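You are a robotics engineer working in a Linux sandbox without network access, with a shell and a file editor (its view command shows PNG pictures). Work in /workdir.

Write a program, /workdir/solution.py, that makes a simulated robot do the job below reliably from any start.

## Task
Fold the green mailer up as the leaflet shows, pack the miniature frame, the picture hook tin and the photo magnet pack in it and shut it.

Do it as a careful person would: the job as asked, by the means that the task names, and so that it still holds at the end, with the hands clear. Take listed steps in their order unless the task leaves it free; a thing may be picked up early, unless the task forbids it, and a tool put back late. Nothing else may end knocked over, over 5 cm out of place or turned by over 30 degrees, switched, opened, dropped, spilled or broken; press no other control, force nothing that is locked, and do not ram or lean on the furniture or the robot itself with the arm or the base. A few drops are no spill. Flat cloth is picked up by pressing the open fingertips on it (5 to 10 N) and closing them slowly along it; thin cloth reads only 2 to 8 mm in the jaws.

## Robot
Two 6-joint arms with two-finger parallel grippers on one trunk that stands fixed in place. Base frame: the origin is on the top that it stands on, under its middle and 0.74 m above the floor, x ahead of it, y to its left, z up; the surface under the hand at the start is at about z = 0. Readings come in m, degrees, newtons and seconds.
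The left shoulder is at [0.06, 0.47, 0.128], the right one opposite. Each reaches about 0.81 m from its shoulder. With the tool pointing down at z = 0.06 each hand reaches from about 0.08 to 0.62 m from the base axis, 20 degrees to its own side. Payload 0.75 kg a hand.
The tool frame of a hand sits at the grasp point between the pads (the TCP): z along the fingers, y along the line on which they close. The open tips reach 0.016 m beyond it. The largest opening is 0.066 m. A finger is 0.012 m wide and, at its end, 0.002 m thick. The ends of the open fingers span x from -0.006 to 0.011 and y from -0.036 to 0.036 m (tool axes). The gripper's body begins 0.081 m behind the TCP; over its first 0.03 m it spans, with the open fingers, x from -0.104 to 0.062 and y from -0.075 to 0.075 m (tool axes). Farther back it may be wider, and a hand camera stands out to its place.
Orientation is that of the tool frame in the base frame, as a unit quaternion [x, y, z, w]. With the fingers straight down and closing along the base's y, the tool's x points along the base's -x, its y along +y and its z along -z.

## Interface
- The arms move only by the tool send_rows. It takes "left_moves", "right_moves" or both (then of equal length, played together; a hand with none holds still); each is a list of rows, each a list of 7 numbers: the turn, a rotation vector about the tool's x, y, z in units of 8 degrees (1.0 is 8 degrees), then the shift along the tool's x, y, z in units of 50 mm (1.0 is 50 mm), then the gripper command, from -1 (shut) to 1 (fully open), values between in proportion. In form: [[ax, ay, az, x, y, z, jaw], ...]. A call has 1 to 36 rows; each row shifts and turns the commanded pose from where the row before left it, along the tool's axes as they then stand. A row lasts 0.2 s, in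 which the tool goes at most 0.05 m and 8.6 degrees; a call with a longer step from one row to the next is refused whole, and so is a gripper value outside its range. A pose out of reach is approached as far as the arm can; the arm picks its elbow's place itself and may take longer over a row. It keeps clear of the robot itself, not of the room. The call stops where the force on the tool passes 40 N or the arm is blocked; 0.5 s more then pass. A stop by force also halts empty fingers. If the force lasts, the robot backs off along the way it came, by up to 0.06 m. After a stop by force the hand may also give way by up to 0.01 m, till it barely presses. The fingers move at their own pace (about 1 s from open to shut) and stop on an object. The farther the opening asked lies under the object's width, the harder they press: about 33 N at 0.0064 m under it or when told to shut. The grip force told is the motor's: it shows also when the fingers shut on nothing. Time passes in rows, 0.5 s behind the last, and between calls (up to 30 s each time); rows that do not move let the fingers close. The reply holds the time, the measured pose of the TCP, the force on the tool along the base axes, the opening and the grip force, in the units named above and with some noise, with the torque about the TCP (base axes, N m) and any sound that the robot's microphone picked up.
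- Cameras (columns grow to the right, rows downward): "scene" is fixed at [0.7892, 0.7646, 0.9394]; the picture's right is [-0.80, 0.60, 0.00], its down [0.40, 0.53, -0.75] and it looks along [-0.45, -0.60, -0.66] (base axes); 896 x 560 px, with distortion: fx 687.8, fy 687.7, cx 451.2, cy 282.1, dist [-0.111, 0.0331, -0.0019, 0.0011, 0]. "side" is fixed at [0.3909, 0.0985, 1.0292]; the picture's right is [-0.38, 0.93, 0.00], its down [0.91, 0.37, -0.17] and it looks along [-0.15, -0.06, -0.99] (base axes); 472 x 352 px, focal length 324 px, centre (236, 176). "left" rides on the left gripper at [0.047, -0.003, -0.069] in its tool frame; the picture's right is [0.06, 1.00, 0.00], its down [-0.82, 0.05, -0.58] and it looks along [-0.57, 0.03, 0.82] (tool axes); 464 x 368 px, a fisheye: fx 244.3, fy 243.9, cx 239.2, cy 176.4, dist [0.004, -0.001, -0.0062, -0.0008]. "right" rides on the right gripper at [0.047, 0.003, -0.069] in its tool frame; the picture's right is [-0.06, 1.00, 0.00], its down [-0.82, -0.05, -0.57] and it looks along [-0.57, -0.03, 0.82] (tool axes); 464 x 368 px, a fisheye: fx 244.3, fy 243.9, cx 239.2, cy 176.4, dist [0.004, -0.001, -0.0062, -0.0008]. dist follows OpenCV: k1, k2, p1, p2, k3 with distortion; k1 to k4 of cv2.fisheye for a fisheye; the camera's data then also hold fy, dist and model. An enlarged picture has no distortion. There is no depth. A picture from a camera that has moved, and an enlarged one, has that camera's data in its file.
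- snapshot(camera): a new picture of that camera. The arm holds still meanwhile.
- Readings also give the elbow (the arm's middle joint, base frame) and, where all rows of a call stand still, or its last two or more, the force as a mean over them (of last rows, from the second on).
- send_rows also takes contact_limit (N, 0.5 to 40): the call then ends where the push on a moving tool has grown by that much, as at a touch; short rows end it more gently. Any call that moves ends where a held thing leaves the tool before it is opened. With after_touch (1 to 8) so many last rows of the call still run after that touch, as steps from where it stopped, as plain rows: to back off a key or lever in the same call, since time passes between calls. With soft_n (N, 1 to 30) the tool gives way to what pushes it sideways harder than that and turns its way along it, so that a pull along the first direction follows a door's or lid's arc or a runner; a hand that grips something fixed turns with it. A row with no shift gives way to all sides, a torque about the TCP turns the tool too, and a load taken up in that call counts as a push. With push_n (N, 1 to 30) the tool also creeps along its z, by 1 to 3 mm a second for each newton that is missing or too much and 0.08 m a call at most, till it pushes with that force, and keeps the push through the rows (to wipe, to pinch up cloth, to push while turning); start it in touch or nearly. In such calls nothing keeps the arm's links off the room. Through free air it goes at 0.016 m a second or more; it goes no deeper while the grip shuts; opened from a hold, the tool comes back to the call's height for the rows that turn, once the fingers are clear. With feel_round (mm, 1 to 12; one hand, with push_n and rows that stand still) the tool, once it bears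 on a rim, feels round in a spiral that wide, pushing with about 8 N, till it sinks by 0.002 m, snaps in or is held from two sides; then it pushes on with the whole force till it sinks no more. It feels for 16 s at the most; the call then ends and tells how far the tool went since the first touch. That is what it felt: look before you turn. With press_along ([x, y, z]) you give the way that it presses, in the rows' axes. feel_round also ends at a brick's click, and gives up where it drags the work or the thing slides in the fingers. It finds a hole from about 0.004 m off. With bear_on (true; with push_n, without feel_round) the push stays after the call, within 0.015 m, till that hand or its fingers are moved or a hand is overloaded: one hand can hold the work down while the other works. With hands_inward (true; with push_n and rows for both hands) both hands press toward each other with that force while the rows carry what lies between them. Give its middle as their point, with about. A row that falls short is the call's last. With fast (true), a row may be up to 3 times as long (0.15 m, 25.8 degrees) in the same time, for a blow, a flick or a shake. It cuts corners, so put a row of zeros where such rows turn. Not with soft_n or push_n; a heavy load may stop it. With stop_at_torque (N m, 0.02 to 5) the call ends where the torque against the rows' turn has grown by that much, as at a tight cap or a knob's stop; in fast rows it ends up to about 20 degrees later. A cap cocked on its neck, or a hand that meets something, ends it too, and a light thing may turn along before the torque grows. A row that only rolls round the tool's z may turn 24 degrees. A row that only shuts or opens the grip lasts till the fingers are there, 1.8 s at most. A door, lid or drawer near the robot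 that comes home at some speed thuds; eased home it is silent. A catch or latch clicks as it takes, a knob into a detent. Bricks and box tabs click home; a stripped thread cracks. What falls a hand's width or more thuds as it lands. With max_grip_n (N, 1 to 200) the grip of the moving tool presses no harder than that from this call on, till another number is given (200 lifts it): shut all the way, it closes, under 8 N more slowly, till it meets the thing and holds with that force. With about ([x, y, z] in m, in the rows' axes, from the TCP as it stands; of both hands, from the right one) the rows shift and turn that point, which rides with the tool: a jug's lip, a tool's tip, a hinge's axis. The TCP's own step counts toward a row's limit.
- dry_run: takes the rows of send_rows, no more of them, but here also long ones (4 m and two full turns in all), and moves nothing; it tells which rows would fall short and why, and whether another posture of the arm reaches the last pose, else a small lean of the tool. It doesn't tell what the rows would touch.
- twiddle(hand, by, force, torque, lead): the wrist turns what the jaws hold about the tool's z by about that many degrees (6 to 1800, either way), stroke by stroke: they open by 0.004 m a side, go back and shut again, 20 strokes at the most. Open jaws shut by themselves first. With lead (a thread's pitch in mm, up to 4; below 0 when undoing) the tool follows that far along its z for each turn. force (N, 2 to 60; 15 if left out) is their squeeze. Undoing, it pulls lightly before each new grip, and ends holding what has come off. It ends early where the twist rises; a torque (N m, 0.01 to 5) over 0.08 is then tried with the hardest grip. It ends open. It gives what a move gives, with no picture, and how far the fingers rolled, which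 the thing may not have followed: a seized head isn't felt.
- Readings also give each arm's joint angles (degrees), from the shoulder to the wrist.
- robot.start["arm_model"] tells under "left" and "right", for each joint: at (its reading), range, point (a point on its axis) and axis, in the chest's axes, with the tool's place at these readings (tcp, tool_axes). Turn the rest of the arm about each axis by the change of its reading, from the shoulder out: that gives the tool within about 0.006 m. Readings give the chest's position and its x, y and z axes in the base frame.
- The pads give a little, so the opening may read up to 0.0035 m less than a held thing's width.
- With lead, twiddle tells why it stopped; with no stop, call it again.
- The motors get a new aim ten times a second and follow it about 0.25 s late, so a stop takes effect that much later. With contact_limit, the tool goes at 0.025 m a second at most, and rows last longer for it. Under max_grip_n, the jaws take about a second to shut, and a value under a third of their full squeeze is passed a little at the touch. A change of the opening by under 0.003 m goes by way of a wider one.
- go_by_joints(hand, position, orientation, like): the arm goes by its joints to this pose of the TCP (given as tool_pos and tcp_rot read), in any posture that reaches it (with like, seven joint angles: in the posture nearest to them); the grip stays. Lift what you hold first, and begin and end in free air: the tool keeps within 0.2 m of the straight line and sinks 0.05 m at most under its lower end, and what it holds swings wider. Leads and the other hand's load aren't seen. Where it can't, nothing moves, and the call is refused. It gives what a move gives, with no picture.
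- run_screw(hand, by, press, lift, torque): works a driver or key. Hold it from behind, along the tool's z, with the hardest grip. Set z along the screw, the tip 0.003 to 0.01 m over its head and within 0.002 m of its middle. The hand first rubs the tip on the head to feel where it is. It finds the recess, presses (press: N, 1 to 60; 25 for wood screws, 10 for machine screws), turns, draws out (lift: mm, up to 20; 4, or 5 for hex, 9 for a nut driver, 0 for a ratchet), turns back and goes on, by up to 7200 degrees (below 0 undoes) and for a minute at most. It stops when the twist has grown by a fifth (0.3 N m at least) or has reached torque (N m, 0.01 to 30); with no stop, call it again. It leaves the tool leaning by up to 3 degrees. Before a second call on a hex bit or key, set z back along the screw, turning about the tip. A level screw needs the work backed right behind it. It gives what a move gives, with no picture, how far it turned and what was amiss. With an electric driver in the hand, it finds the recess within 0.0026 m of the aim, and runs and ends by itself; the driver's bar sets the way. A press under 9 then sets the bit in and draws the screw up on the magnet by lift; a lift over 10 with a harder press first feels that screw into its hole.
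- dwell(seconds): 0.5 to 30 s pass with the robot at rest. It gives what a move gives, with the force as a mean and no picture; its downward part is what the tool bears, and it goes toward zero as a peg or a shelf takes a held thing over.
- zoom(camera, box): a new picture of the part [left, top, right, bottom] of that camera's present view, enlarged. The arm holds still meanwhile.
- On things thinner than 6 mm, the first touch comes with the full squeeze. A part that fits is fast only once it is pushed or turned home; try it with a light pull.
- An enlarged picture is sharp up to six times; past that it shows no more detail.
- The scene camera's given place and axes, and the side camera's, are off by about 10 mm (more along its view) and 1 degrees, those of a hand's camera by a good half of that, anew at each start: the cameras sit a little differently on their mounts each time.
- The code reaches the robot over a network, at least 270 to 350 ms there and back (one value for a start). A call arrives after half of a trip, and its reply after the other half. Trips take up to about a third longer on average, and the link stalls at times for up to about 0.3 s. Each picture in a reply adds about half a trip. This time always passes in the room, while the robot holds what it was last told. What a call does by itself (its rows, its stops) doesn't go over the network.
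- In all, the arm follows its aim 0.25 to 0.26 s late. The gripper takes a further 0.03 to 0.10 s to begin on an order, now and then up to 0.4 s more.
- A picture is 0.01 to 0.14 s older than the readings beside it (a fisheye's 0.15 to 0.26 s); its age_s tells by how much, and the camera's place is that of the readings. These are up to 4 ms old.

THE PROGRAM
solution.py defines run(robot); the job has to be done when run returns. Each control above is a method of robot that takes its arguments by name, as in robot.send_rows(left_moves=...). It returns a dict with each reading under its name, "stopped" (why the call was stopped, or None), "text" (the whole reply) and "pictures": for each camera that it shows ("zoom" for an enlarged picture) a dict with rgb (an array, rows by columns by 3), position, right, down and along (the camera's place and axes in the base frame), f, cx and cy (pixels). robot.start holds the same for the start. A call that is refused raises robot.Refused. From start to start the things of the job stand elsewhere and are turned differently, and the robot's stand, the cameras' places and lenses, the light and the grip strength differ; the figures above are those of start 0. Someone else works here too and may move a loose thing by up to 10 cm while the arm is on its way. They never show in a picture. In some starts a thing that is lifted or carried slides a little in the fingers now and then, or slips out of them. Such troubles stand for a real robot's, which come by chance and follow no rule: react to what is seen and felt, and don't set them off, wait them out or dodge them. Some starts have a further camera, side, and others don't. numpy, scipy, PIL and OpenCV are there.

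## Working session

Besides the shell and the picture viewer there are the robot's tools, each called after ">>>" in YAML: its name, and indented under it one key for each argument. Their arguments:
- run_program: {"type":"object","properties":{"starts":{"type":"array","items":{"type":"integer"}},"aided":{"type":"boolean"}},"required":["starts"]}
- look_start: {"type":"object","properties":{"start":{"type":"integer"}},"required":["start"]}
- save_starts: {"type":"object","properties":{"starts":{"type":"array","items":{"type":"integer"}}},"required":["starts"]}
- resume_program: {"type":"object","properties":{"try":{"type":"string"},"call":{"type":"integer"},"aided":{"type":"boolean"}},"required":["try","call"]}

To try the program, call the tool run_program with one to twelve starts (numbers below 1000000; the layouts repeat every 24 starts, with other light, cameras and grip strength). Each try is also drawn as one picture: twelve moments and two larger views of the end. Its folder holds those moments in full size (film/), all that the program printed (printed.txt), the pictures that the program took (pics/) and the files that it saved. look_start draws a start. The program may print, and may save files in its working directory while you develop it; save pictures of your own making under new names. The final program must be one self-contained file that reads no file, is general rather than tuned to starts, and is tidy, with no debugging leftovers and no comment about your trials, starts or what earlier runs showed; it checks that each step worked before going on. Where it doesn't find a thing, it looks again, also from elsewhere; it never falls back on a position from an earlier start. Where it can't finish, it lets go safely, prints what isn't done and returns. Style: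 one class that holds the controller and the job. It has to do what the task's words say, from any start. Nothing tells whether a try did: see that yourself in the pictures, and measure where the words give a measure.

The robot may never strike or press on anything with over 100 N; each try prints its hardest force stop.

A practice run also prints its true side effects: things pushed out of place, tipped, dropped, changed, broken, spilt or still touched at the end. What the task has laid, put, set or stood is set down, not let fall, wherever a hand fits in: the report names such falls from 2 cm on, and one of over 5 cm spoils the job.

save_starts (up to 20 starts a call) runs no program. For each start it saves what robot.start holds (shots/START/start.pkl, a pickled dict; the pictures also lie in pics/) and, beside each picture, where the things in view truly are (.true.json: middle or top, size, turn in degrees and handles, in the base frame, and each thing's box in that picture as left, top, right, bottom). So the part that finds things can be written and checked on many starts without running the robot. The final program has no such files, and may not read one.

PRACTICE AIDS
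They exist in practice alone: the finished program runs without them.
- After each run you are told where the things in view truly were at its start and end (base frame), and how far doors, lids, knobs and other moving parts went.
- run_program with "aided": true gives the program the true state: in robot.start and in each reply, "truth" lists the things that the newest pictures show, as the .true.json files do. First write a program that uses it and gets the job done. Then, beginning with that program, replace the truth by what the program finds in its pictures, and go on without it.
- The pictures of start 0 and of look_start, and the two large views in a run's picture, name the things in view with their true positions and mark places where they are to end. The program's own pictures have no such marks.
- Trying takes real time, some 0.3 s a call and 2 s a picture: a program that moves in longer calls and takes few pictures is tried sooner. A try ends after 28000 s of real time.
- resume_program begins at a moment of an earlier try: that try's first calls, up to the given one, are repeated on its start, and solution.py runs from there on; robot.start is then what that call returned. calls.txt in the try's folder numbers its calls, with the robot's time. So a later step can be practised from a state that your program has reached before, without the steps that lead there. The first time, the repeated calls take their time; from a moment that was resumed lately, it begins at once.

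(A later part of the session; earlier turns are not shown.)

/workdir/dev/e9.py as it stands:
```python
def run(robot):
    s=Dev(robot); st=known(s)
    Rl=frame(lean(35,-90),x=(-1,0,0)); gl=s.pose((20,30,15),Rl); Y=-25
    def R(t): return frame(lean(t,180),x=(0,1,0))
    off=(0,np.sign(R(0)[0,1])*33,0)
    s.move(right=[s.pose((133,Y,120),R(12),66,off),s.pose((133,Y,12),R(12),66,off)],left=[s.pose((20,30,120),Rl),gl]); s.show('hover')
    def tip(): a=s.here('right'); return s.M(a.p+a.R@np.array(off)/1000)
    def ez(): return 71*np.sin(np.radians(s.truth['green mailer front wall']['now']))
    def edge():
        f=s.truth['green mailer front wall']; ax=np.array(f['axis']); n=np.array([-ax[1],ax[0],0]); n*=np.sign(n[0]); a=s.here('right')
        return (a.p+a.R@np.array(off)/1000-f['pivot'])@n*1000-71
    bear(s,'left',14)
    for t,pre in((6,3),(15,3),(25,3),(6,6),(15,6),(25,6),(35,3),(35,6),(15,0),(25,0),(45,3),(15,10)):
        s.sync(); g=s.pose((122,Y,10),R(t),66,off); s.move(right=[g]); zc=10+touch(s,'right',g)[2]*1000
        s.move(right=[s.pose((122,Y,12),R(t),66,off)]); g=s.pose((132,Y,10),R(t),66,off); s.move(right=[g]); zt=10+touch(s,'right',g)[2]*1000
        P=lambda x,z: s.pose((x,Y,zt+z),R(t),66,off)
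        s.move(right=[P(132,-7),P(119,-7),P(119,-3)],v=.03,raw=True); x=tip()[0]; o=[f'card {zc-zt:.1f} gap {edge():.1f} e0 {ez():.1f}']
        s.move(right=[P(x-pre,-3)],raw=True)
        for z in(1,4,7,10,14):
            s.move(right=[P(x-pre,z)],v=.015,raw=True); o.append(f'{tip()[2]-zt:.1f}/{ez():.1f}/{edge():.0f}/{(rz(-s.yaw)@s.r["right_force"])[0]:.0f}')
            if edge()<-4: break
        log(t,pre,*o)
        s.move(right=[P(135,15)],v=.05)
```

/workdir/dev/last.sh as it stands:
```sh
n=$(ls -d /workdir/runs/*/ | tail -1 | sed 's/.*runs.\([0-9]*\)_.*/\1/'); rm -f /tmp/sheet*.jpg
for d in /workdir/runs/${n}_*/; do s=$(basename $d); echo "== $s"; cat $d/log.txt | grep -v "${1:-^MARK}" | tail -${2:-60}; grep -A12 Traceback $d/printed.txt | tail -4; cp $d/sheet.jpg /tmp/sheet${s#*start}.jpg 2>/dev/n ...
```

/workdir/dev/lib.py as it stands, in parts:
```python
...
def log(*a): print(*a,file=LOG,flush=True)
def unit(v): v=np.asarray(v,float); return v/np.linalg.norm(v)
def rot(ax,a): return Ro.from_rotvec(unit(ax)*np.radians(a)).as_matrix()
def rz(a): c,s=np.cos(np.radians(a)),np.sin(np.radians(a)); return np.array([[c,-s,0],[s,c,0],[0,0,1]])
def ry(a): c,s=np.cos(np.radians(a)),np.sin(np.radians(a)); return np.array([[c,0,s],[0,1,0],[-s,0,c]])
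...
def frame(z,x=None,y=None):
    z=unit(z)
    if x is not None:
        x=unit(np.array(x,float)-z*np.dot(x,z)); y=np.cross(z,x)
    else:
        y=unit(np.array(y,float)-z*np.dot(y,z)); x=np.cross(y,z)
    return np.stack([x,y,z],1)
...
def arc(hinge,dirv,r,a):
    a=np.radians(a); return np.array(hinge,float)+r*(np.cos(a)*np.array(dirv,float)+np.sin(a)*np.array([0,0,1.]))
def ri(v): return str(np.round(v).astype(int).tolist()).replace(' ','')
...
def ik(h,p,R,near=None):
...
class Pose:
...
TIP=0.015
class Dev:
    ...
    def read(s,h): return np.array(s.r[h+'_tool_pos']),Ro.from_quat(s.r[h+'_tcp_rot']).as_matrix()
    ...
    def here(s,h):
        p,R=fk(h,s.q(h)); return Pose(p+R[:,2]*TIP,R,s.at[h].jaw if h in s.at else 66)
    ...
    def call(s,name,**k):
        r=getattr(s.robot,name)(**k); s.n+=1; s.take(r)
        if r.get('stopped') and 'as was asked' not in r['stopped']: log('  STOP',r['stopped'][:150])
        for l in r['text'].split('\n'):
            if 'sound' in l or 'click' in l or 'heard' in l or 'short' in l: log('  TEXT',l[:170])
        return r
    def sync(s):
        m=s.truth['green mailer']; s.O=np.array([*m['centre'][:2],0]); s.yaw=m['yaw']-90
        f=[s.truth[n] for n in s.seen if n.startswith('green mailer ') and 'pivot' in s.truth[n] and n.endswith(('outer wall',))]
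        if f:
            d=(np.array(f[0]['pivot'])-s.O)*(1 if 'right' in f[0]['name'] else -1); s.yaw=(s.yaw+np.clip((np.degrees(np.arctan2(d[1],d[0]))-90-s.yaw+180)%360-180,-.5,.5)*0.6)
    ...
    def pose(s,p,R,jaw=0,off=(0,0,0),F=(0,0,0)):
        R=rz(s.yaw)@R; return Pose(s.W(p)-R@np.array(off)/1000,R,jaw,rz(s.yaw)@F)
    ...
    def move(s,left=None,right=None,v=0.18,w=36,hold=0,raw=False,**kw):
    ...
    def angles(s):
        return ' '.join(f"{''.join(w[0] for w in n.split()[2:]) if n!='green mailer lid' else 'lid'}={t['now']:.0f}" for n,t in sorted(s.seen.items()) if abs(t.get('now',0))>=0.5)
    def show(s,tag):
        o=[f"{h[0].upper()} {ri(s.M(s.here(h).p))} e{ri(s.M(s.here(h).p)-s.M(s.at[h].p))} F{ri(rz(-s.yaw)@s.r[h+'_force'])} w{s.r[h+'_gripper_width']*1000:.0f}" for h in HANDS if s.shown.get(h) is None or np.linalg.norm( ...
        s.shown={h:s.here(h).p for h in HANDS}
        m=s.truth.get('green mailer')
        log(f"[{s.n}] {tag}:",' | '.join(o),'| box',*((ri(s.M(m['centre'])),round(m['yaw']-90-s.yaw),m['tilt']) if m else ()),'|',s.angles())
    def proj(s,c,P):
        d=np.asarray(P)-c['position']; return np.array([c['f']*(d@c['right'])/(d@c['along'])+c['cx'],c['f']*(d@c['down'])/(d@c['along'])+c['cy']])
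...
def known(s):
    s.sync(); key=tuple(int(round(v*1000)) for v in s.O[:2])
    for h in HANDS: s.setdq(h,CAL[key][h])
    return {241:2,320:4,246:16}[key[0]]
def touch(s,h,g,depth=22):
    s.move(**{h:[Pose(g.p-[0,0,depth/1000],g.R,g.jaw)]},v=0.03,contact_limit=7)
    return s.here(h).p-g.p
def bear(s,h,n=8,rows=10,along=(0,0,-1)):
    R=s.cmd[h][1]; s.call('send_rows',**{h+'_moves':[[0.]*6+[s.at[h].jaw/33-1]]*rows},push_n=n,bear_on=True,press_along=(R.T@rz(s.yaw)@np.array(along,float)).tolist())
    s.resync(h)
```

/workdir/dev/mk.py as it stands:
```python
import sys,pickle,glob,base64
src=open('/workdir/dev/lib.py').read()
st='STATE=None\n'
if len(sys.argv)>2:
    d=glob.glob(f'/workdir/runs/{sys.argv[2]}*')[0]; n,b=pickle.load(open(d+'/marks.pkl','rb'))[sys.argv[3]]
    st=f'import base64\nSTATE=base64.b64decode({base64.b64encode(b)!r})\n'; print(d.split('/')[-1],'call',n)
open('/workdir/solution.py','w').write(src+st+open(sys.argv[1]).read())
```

```bash
cd /workdir; bash dev/last.sh
```

```text
== 020_start2
[1] hover: L [22,33,13] e[2,3,-2] F[0,-1,2] w0 | R [100,-24,19] e[0,1,0] F[1,2,3] w66 | box [0,0,2] 0 0 | 
6 3 card 2.6 gap 0.4 e0 0.0 1.3/1.4/0/4 2.7/2.0/0/3 4.5/1.4/-3/1 5.9/1.4/-4/0
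15 3 card 3.9 gap 0.1 e0 0.0 4.2/1.2/-3/0 4.9/1.2/-4/-1 5.3/1.2/-4/-1
25 3 card 3.4 gap -0.1 e0 0.0 5.6/0.0/-4/-4
6 6 card 2.9 gap 0.3 e0 0.0 0.4/0.6/0/7 1.9/1.9/-0/3 4.0/3.3/-0/4 6.2/1.5/-6/1
15 6 card 3.2 gap -0.5 e0 0.0 1.5/1.7/-0/3 2.5/2.1/-1/5 4.3/1.5/-7/1
25 6 card 3.7 gap -0.1 e0 0.0 1.2/0.2/-0/3 3.4/0.0/-7/3
35 3 card 2.2 gap -0.2 e0 0.0 4.6/0.0/-6/-2
35 6 card 2.5 gap -0.0 e0 0.0 2.2/0.0/-0/6 3.8/0.0/-8/3
15 0 card 3.2 gap -0.1 e0 0.2 4.2/0.1/-3/-1 5.4/0.1/-3/-1 7.3/0.1/-3/-2 8.1/0.1/-4/-0 10.7/0.1/-4/1
25 0 card 2.9 gap -0.0 e0 0.0 8.2/0.4/-2/-4 8.6/0.4/-2/-2 9.4/0.4/-3/-3 12.2/0.4/-2/-2 13.1/0.4/-3/3
45 3 card 2.7 gap 0.7 e0 0.1 6.0/1.4/-1/-2 7.4/1.4/-1/3 7.8/1.4/-2/9 9.4/1.4/-1/8 11.9/1.4/-2/4
15 10 card 2.5 gap -0.1 e0 0.0 2.1/0.9/0/11 3.3/0.4/-10/6
```

```bash
cd /workdir
python3 - <<'E'
t=open('/workdir/dev/e9.py').read()
a=t.index("    bear(s,'left',14)")
t=t[:a]+'''    bear(s,'left',14)
    def attempt(t,pre,top,v,reset=False):
        s.sync()
        if reset and ez()>0.2:
            g=s.pose((120,Y,16),R(t),66,off); s.move(right=[g]); touch(s,'right',g,28); s.move(right=[s.pose((120,Y,12),R(t),66,off)])
        g=s.pose((133,Y,10),R(t),66,off); s.move(right=[g]); zt=10+touch(s,'right',g)[2]*1000
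        P=lambda x,z: s.pose((x,Y,zt+z),R(t),66,off)
        e=ez(); s.move(right=[P(133,-7),P(127.5-pre,-7),P(127.5-pre,-3)],v=.03,raw=True); o=f't{t} p{pre} v{v} e{e:.1f}>{ez():.1f} gap {edge():.1f}'
        s.move(right=[P(127.5-pre,top)],v=v,raw=True,hold=1); o+=f' -> {tip()[2]-zt:.1f}/{ez():.1f}/{edge():.0f} L{s.r["left_force"][2]:.0f}'
        s.move(right=[P(127.5-pre,3)],v=.03,raw=True) if ez()>3 else None
        s.move(right=[P(137,15)],v=.05); log(o,f'left {ez():.1f}')
    for t2 in(15,25,35,50):
        attempt(8,7,14,.02,True); attempt(t2,9,15,.03)
    log('fast')
    for t in(8,20,35,50):
        attempt(t,9,15,.2,True)
'''
open('/workdir/dev/e9.py','w').write(t)
E
python3 dev/mk.py dev/e9.py
```

```text
(no output)
```

>>> run_program:
  starts: [2]
  aided: true

```text
start 2: the program ran to its end; ended at 128 s after 74 calls; force stops 0; side effects: gift mailer is still touched; picture: runs/021_start2/film.png
truly, at the start (base frame, m): green mailer middle [0.241, -0.077, 0.002], turned 94.0 degrees; miniature frame middle [0.311, 0.467, 0.013], turned -179.0 degrees; green mailer inside top [0.237, -0.077, 0.003], turned 94.0 degrees; picture hook tin middle [0.312, 0.382, 0.013], turned -179.0 degrees; photo magnet pack middle [0.313, 0.297, 0.013], turned -179.0 degrees; green mailer left inner wall middle [0.257, -0.282, 0.002], turned to 0.0 degrees (shut 90.0, open 0.0); gift tray middle [0.312, 0.382, 0.006], turned -179.0 degrees; green mailer left wall top middle [0.254, -0.244, 0.002], turned to 0.0 degrees (shut 90.0, open 0.0); green mailer left front ear middle [0.34, -0.185, 0.002], turned to -0.0 degrees (shut 90.0, open 0.0); green mailer left outer wall middle [0.251, -0.206, 0.002], turned to -0.0 degrees (shut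 90.0, open 0.0); green mailer left back ear middle [0.159, -0.199, 0.002], turned to 0.0 degrees (shut 90.0, open 0.0)
truly, at the end (base frame, m): green mailer middle [0.229, -0.086, 0.002], turned 85.0 degrees; miniature frame middle [0.311, 0.467, 0.013], turned -179.0 degrees; green mailer inside top [0.225, -0.086, 0.003], turned 85.0 degrees; picture hook tin middle [0.312, 0.382, 0.013], turned -179.0 degrees; photo magnet pack middle [0.313, 0.297, 0.013], turned -179.0 degrees; green mailer front wall middle [0.32, -0.094, 0.002], turned to 0.1 degrees (shut 90.0, open 0.0); green mailer right outer wall middle [0.239, 0.042, 0.002], turned to 0.0 degrees (shut 90.0, open 0.0); green mailer right front ear middle [0.329, 0.021, 0.002], turned to 0.0 degrees (shut 90.0, open 0.0); green mailer left front ear middle [0.309, -0.209, 0.002], turned to 0.0 degrees (shut 90.0, open 0.0); green mailer back wall middle [0.137, -0.079, 0.002], turned to 0.0 degrees (shut 90.0, open 0.0); green mailer right wall top middle [0.243, 0.081, 0.002], turned to -0.0 degrees (shut 90.0, open 0.0); green mailer right back ear middle [0.148, 0.036, 0.002], turned to 0.0 degrees (shut 90.0, open 0.0); green mailer right inner wall middle [0.246, 0.119, 0.002], turned to -0.0 degrees (shut 90.0, open 0.0); green mailer left outer wall middle [0.218, -0.215, 0.002], turned to 0.1 degrees (shut 90.0, open 0.0); green mailer left back ear middle [0.128, -0.194, 0.002], turned to 0.0 degrees (shut 90.0, open 0.0); green mailer left wall top middle [0.214, -0.254, 0.002], turned to -0.0 degrees (shut 90.0, open 0.0)
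truly, parts that move: green mailer left inner wall turns from 90 (shut) to 0 (open) degrees: 0 at the start, 0 to 0 on the way, 0 at the end; green mailer left wall top turns from 90 (shut) to 0 (open) degrees: 0 at the start, 0 to 0 on the way, -0 at the end; green mailer left front ear turns from 90 (shut) to 0 (open) degrees: -0 at the start, -0 to -0 on the way, 0 at the end; green mailer left outer wall turns from 90 (shut) to 0 (open) degrees: -0 at the start, -0 to 0.1 on the way, 0.1 at the end; green mailer left back ear turns from 90 (shut) to 0 (open) degrees: 0 at the start, 0 to 0 on the way, 0 at the end; green mailer front wall turns from 90 (shut) to 0 (open) degrees: 0 at the start, 0 to 12.1 on the way, 0.1 at the end; green mailer right outer wall turns from 90 (shut) to 0 (open) degrees: -0 at the start, -0 to 0.1 on the way, 0 at the end; green mailer right front ear turns from 90 (shut) to 0 (open) degrees: -0 at the start, -0 to -0 on the way, 0 at the end
```

```bash
cd /workdir; bash dev/last.sh
```

```text
== 021_start2
[1] hover: L [21,33,13] e[1,3,-2] F[0,-1,2] w0 | R [100,-24,20] e[0,1,1] F[1,2,3] w66 | box [0,0,2] 0 0 | 
t8 p7 v0.02 e0.0>0.1 gap -0.3 -> 11.1/1.0/-7 L15 left 1.0
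t15 p9 v0.03 e1.0>1.1 gap 0.2 -> 11.2/12.8/-1 L15 left 0.0
t8 p7 v0.02 e0.0>0.0 gap -0.5 -> 11.1/1.5/-9 L14 left 1.5
t25 p9 v0.03 e1.5>1.6 gap 0.0 -> 11.7/13.3/-1 L15 left 0.0
t8 p7 v0.02 e0.0>0.0 gap 0.5 -> 11.4/1.5/-9 L15 left 1.5
t35 p9 v0.03 e1.5>2.4 gap -0.6 -> 11.4/14.9/-1 L14 left 0.0
t8 p7 v0.02 e0.0>0.0 gap 0.4 -> 11.3/1.4/-8 L16 left 1.4
t50 p9 v0.03 e1.4>1.2 gap 0.2 -> 14.7/0.0/-9 L14 left 0.0
fast
t8 p9 v0.2 e0.0>0.0 gap 0.1 -> 11.3/1.5/-11 L15 left 1.5
t20 p9 v0.2 e0.0>0.1 gap -0.0 -> 12.6/1.4/-12 L16 left 1.4
t35 p9 v0.2 e0.0>0.0 gap 1.0 -> 12.7/0.2/-11 L16 left 0.2
t50 p9 v0.2 e0.0>0.0 gap 1.0 -> 14.0/0.1/-8 L16 left 0.1
```

```bash
cd /workdir
cat > dev/e10.py <<'E'
def run(robot):
    s=Dev(robot); st=known(s); s.O=np.zeros(3); s.yaw=0; c=s.cams['scene']; log(c['position'])
    p=np.array([0.33,0.18,0.16]); out=[]
    for k,jaw in(('x',66),('x',0),('y',0)):
        mid=p+[0,0,.08]; v=unit(mid-c['position']); z=unit(np.array([0,0,-1.])+v*v[2])
        R=frame(z,x=v) if k=='x' else frame(z,y=np.array(v)*(1 if frame(z,y=v)[:,0]@s.at['left'].R[:,0]>0 else -1))
        s.move(left=[Pose(mid+z*0.1,R,jaw)],hold=5); a=s.here('left')
        u=s.proj(c,mid); b=[int(u[0]-170),int(u[1]-106),int(u[0]+170),int(u[1]+106)]
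        pic=s.call('zoom',camera='scene',box=b)['pictures']['zoom']
        e=a.R[:,1] if k=='x' else a.R[:,0]; g=np.arange(-130,130,.5); zz=np.arange(-230,20,.5)
        P=a.p+(g[None,:,None]*e+zz[:,None,None]*a.R[:,2])/1000; d=P-pic['position']
        uv=np.stack([pic['f']*(d@pic['right'])/(d@pic['along'])+pic['cx'],pic['f']*(d@pic['down'])/(d@pic['along'])+pic['cy']],-1).astype(np.float32)
        im=cv2.remap(pic['rgb'][...,::-1].copy(),uv[...,0],uv[...,1],1); im=(255*(im/255.)**.6).astype(np.uint8)
        for t in range(-125,130,25): cv2.line(im,(2*t+260,0),(2*t+260,500),(0,0,255) if t==0 else (255,200,0),1)
        for t in range(0,230,25): cv2.line(im,(0,460-2*t),(520,460-2*t),(0,0,255) if t==0 else (255,200,0),1)
        out.append(im)
    cv2.imwrite('sheet.jpg',np.hstack(out))
E
python3 dev/mk.py dev/e10.py
```

```text
(no output)
```

>>> run_program:
  starts: [2]
  aided: true

```text
start 2: the program ran to its end; ended at 13 s after 6 calls; force stops 0; side effects: none; picture: runs/022_start2/film.png
truly, at the start (base frame, m): green mailer middle [0.241, -0.077, 0.002], turned 94.0 degrees; miniature frame middle [0.311, 0.467, 0.013], turned -179.0 degrees; green mailer inside top [0.237, -0.077, 0.003], turned 94.0 degrees; picture hook tin middle [0.312, 0.382, 0.013], turned -179.0 degrees; photo magnet pack middle [0.313, 0.297, 0.013], turned -179.0 degrees; green mailer left inner wall middle [0.257, -0.282, 0.002], turned to 0.0 degrees (shut 90.0, open 0.0); gift tray middle [0.312, 0.382, 0.006], turned -179.0 degrees; green mailer left wall top middle [0.254, -0.244, 0.002], turned to 0.0 degrees (shut 90.0, open 0.0); green mailer left front ear middle [0.34, -0.185, 0.002], turned to -0.0 degrees (shut 90.0, open 0.0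); green mailer left outer wall middle [0.251, -0.206, 0.002], turned to -0.0 degrees (shut 90.0, open 0.0); green mailer left back ear middle [0.159, -0.199, 0.002], turned to 0.0 degrees (shut 90.0, open 0.0)
truly, at the end (base frame, m): green mailer middle [0.241, -0.077, 0.002], turned 94.0 degrees; miniature frame middle [0.311, 0.467, 0.013], turned -179.0 degrees; green mailer inside top [0.237, -0.077, 0.003], turned 94.0 degrees; picture hook tin middle [0.312, 0.382, 0.013], turned -179.0 degrees; photo magnet pack middle [0.313, 0.297, 0.013], turned -179.0 degrees; green mailer right front ear middle [0.322, 0.045, 0.002], turned to -0.0 degrees (shut 90.0, open 0.0); green mailer right inner wall middle [0.225, 0.129, 0.002], turned to 0.0 degrees (shut 90.0, open 0.0); green mailer right wall top middle [0.228, 0.09, 0.002], turned to 0.0 degrees (shut 90.0, open 0.0); green mailer right outer wall middle [0.231, 0.052, 0.002], turned to -0.0 degrees (shut 90.0, open 0.0); green mailer front wall middle [0.332, -0.07, 0.002], turned to 0.0 degrees (shut 90.0, open 0.0); green mailer right back ear middle [0.141, 0.031, 0.002], turned to 0.0 degrees (shut 90.0, open 0.0); green mailer left inner wall middle [0.257, -0.282, 0.002], turned to 0.0 degrees (shut 90.0, open 0.0); gift tray middle [0.312, 0.382, 0.006], turned -179.0 degrees; green mailer left wall top middle [0.254, -0.244, 0.002], turned to 0.0 degrees (shut 90.0, open 0.0); green mailer back wall middle [0.149, -0.084, 0.002], turned to -0.0 degrees (shut 90.0, open 0.0); green mailer left front ear middle [0.34, -0.185, 0.002], turned to -0.0 degrees (shut 90.0, open 0.0)
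truly, parts that move: green mailer left inner wall turns from 90 (shut) to 0 (open) degrees: 0 at the start, 0 to 0 on the way, 0 at the end; green mailer left wall top turns from 90 (shut) to 0 (open) degrees: 0 at the start, 0 to 0 on the way, 0 at the end; green mailer left front ear turns from 90 (shut) to 0 (open) degrees: -0 at the start, -0 to -0 on the way, -0 at the end; green mailer left outer wall turns from 90 (shut) to 0 (open) degrees: -0 at the start, -0 to -0 on the way, -0 at the end; green mailer left back ear turns from 90 (shut) to 0 (open) degrees: 0 at the start, 0 to 0 on the way, 0 at the end; green mailer right front ear turns from 90 (shut) to 0 (open) degrees: -0 at the start, -0 to -0 on the way, -0 at the end; green mailer right inner wall turns from 90 (shut) to 0 (open) degrees: 0 at the start, 0 to 0 on the way, 0 at the end; green mailer right wall top turns from 90 (shut) to 0 (open) degrees: 0 at the start, 0 to 0 on the way, 0 at the end
```

```bash
cd /workdir; bash dev/last.sh
```

```text
== 022_start2
[ 0.5194 -0.5293  0.9706]
```

View /tmp/sheet.jpg

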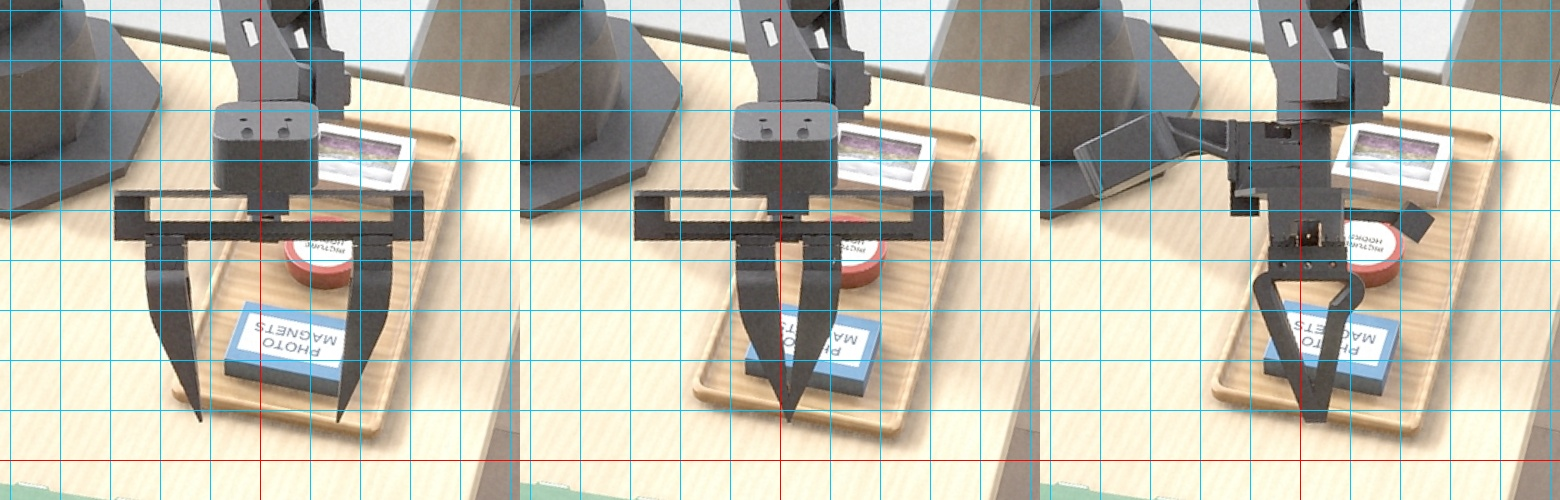

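```bash
cd /workdir
cat >> dev/lib.py <<'E'
def _tree():
    T={'base':(None,(0,0),(1,0),[(-56.5,-93.2),(56.5,-93.2),(56.5,93.2),(-56.5,93.2)])}
    sym=lambda h:h+[(x,-y) for x,y in h[::-1]]
    T['front']=('base',(56.5,0),(1,0),sym([(56.5,91.6),(127.5,91.6),(127.5,11),(121,9),(116.5,1)]))
    T['back']=('base',(-56.5,0),(-1,0),sym([(-56.5,91.6),(-127.3,91.6)]))
    T['lid']=('back',(-127.3,0),(-1,0),sym([(-127.3,83),(-236,83)]))
    T['tuck']=('lid',(-236,0),(-1,0),sym([(-236,78),(-280,78),(-287.5,76.5),(-294,72),(-298.5,65.5),(-300,58)]))
    for g,n in((1,'+'),(-1,'-')):
        f=lambda P,w=1:[(w*x,g*y) for x,y in P]; ear=[(59,90),(59,140),(63,143.8),(109,143.8),(123,119),(125,90)]
        T['fear'+n]=('front',(0,90*g),(0,g),f(ear)); T['bear'+n]=('back',(0,90*g),(0,g),f(ear,-1))
        T['wing'+n]=('lid',(0,82*g),(0,g),f([(-229,82),(-206.3,145.5),(-175,145.5),(-155.6,129),(-143,116),(-136,105.5),(-130.5,92),(-129.5,82)]))
        T['outer'+n]=('base',(0,93.2*g),(0,g),f([(-57.5,93.2),(-57.5,164.3),(57.5,164.3),(57.5,93.2)]))
        T['top'+n]=('outer'+n,(0,164.3*g),(0,g),f([(-56,164.3),(-54,171.2),(54,171.2),(56,164.3)]))
        T['inner'+n]=('top'+n,(0,171.2*g),(0,g),f([(-54,171.2),(-51,242.5),(51,242.5),(54,171.2)]))
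    return T
TREE=_tree()
def panels(ang):
    out={}
    for n,(par,h,d,poly) in TREE.items():
        R,t=out[par][:2] if par else (np.eye(3),np.zeros(3)); h=np.array([*h,1.5]); Q=rot(np.cross([*d,0],[0,0,1]),ang.get(n,0))
        R,t=R@Q,t+R@(h-Q@h); out[n]=(R,t,np.c_[poly,np.full(len(poly),1.5)]@R.T+t)
    return out
def short(n):
    w=n.split()[2:]; g={'right':'+','left':'-'}.get(w[0],''); w=' '.join(w[1:] if g else w)
    return {'front wall':'front','back wall':'back','front ear':'fear','back ear':'bear','lid wing':'wing','outer wall':'outer','wall top':'top','inner wall':'inner','lid':'lid'}.get(w,w.split()[-1])+g
def tool(tilt,az,roll=0):
    "tool leaning by tilt toward azimuth az (wrist side); roll 0: jaws close in the lean plane, tool x to the left of az"
    return rz(az)@ry(tilt)@frame((0,0,-1),x=(0,1,0))@rz(roll)
E
python3 - <<'E'
p='/workdir/dev/lib.py'; t=open(p).read()
a=t.index("        return ' '.join(f\"{''.join(w[0]"); b=t.index("    def show")
t=t[:a]+"        return ' '.join(f\"{short(n)}={t['now']:.0f}\" for n,t in sorted(s.seen.items()) if abs(t.get('now',0))>=0.95)\n"+t[b:]
open(p,'w').write(t)
E
cat > dev/chk.py <<'E'
import os; os.chdir('/tmp')
exec(open('/workdir/dev/lib.py').read())
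def grid(x,y,d,n=6):
    g=np.stack(np.meshgrid(*[np.linspace(*r,max(2,int(abs(r[1]-r[0])/n)+1)) for r in(x,y,d)]),-1).reshape(-1,3); return g*[1,1,-1]
def hand(jaw):
    F=np.vstack([grid((-min(27,6+d*.32),min(27,6+d*.32)),(d*.08,min(26,2+d*.38)),(d,d),5) for d in range(16,89,4)])+[0,jaw/2,0]
    return {'fing':np.vstack([F,F*[1,-1,1]]),'rail':grid((-20,20),(-75,75),(88,112)),'stub':grid((20,62),(-10,10),(88,110)),'motor':grid((-40,20),(-25,25),(112,155),10),'block':grid((-118,-40),(-25,25),(118,155),8),'wrist':grid((-35,35),(-35,35),(160,250),14)}
def pdist(P,pan,name):
    R,t,_=pan[name]; L=(P-t)@R; poly=np.array(TREE[name][3],float); a=poly; b=np.roll(poly,-1,0); e=b-a
    w=L[:,None,:2]-a; u=np.clip((w*e).sum(-1)/(e*e).sum(-1),0,1); d=np.linalg.norm(w-u[...,None]*e,axis=-1).min(1)
    ins=(((a[:,1]>L[:,None,1])!=(b[:,1]>L[:,None,1]))&(L[:,None,0]<a[:,0]+w[...,1]*e[:,0]/(e[:,1]+1e-9))).sum(1)%2==1
    return np.hypot(np.where(ins,0,d),L[:,2]-1.5).min()-1.5
def check(tag,h,p,R,jaw,ang,box=(0.29,-0.10,10),off=(0,0,0),near=None,lim=8):
    p=np.array(p,float)-R@off; pan=panels(ang); O=np.array([*box[:2],0]); Z=rz(box[2]); o=[]
    for k,P in hand(jaw).items():
        P=P@R.T+p; Wp=P@Z.T/1000+O
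        for n in pan:
            d=pdist(P,pan,n)
            if d<lim and not(abs(pan[n][2][:,2]-1.5).max()<1): o.append(f'{k}-{n}:{d:.0f}')
        if P[:,2].min()<lim+3: o.append(f'{k}-table:{P[:,2].min():.0f}')
        m=(np.hypot(Wp[:,0],Wp[:,1])*1000-np.where(Wp[:,2]<0.08,45,22)).min()
        if m<20: o.append(f'{k}-mast:{m:.0f}')
    Rw=Z@R; pw=Z@p/1000+O; q=ik(h,pw-Rw[:,2]*TIP,Rw,near); Wc=pw-Rw[:,2]*0.215-[0.06,0.47*SIDE[h],0]
    print(tag,'r%.2f'%np.hypot(*Wc[:2]),'UNREACH' if q is None else ri(q)+(' LIMIT' if (q<LO+3).any() or (q>HI-3).any() else ''),*o)
    return near if q is None else q
Q0={'left':np.array([28,-9,96,0,94,28.]),'right':np.array([56,40,34,0,107,56.])}
E
cat > /tmp/c1.py <<'E'
exec(open('/workdir/dev/chk.py').read())
for h,g in(('left',1),('right',-1)):
  for roll in(-90,):
    q=Q0[h]; print(h,roll,tool(50,90*g,roll)[:,0].round(1))
    for th,r,y,t,a in((0,48,100,52,0),(15,52,90,55,0),(30,56,88,62,0),(45,58,85,72,0),(60,58,78,75,5),(90,56,72,72,15),(120,55,68,55,20),(145,52,62,40,15),(165,50,60,30,10)):
        n=np.array([-np.sin(np.radians(th)),0,-np.cos(np.radians(th))]); p=arc((-56.5,y*g,1.5),(-1,0,0),r,th)+n*5; p[2]=max(p[2],6)
        q=check(th,h,p,tool(t,g*(90+a),roll),0,{'back':th,'bear'+'+-'[g<0]:45},near=q)
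E
python3 /tmp/c1.py
```

```text
left -90 [-0.  -0.6  0.8]
0 r0.33 [76,21,125,170,18,7] fing-bear+:-1 fing-table:7 block-table:-14
15 r0.34 [77,22,124,172,21,5] LIMIT fing-bear+:-1 fing-table:10 block-table:-19
30 r0.32 [76,22,127,174,31,4] LIMIT fing-back:7 fing-bear+:-1 fing-wing+:5 block-table:-24
45 r0.31 [75,25,129,174,46,3] LIMIT fing-back:5 fing-bear+:-1 fing-wing+:-1 block-table:-37
60 r0.32 [76,25,128,182,48,-1] LIMIT fing-back:-1 fing-lid:6 fing-bear+:-1 fing-wing+:-1 block-table:-34
90 r0.33 [78,23,125,198,41,-10] LIMIT fing-back:-1 fing-lid:1 fing-bear+:-1 fing-wing+:-1 block-table:-18
120 r0.37 [75,20,115,232,15,-42] LIMIT fing-back:3 fing-lid:7 fing-bear+:3 fing-wing+:8 rail-wing+:2
145 r0.41 [70,23,104,167,-13,16] fing-back:6
165 r0.45 [67,28,94,183,-28,-5] LIMIT
right -90 [0.  0.6 0.8]
0 r0.19 [26,6,154,90,49,26] fing-bear-:-1 fing-table:7 block-table:-14
15 r0.19 [28,7,154,94,51,23] fing-bear-:-1 fing-table:10 block-table:-19
30 r0.19 [24,9,155,95,59,18] fing-back:7 fing-bear-:-1 fing-wing-:5 block-table:-24
45 r0.19 [20,16,154,97,70,11] fing-back:5 fing-bear-:-1 fing-wing-:-1 block-table:-37
60 r0.19 [22,16,155,105,72,9] fing-back:-1 fing-lid:6 fing-bear-:-1 fing-wing-:-1 block-table:-34
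90 r0.18 [27,9,156,117,65,14] fing-back:-1 fing-lid:1 fing-bear-:-1 fing-wing-:-1 block-table:-18
120 r0.22 [35,-1,148,107,38,39] fing-back:3 fing-lid:7 fing-bear-:3 fing-wing-:8 rail-wing-:2
145 r0.27 [38,2,136,69,30,74] fing-back:6
165 r0.31 [41,7,128,45,32,95]
```

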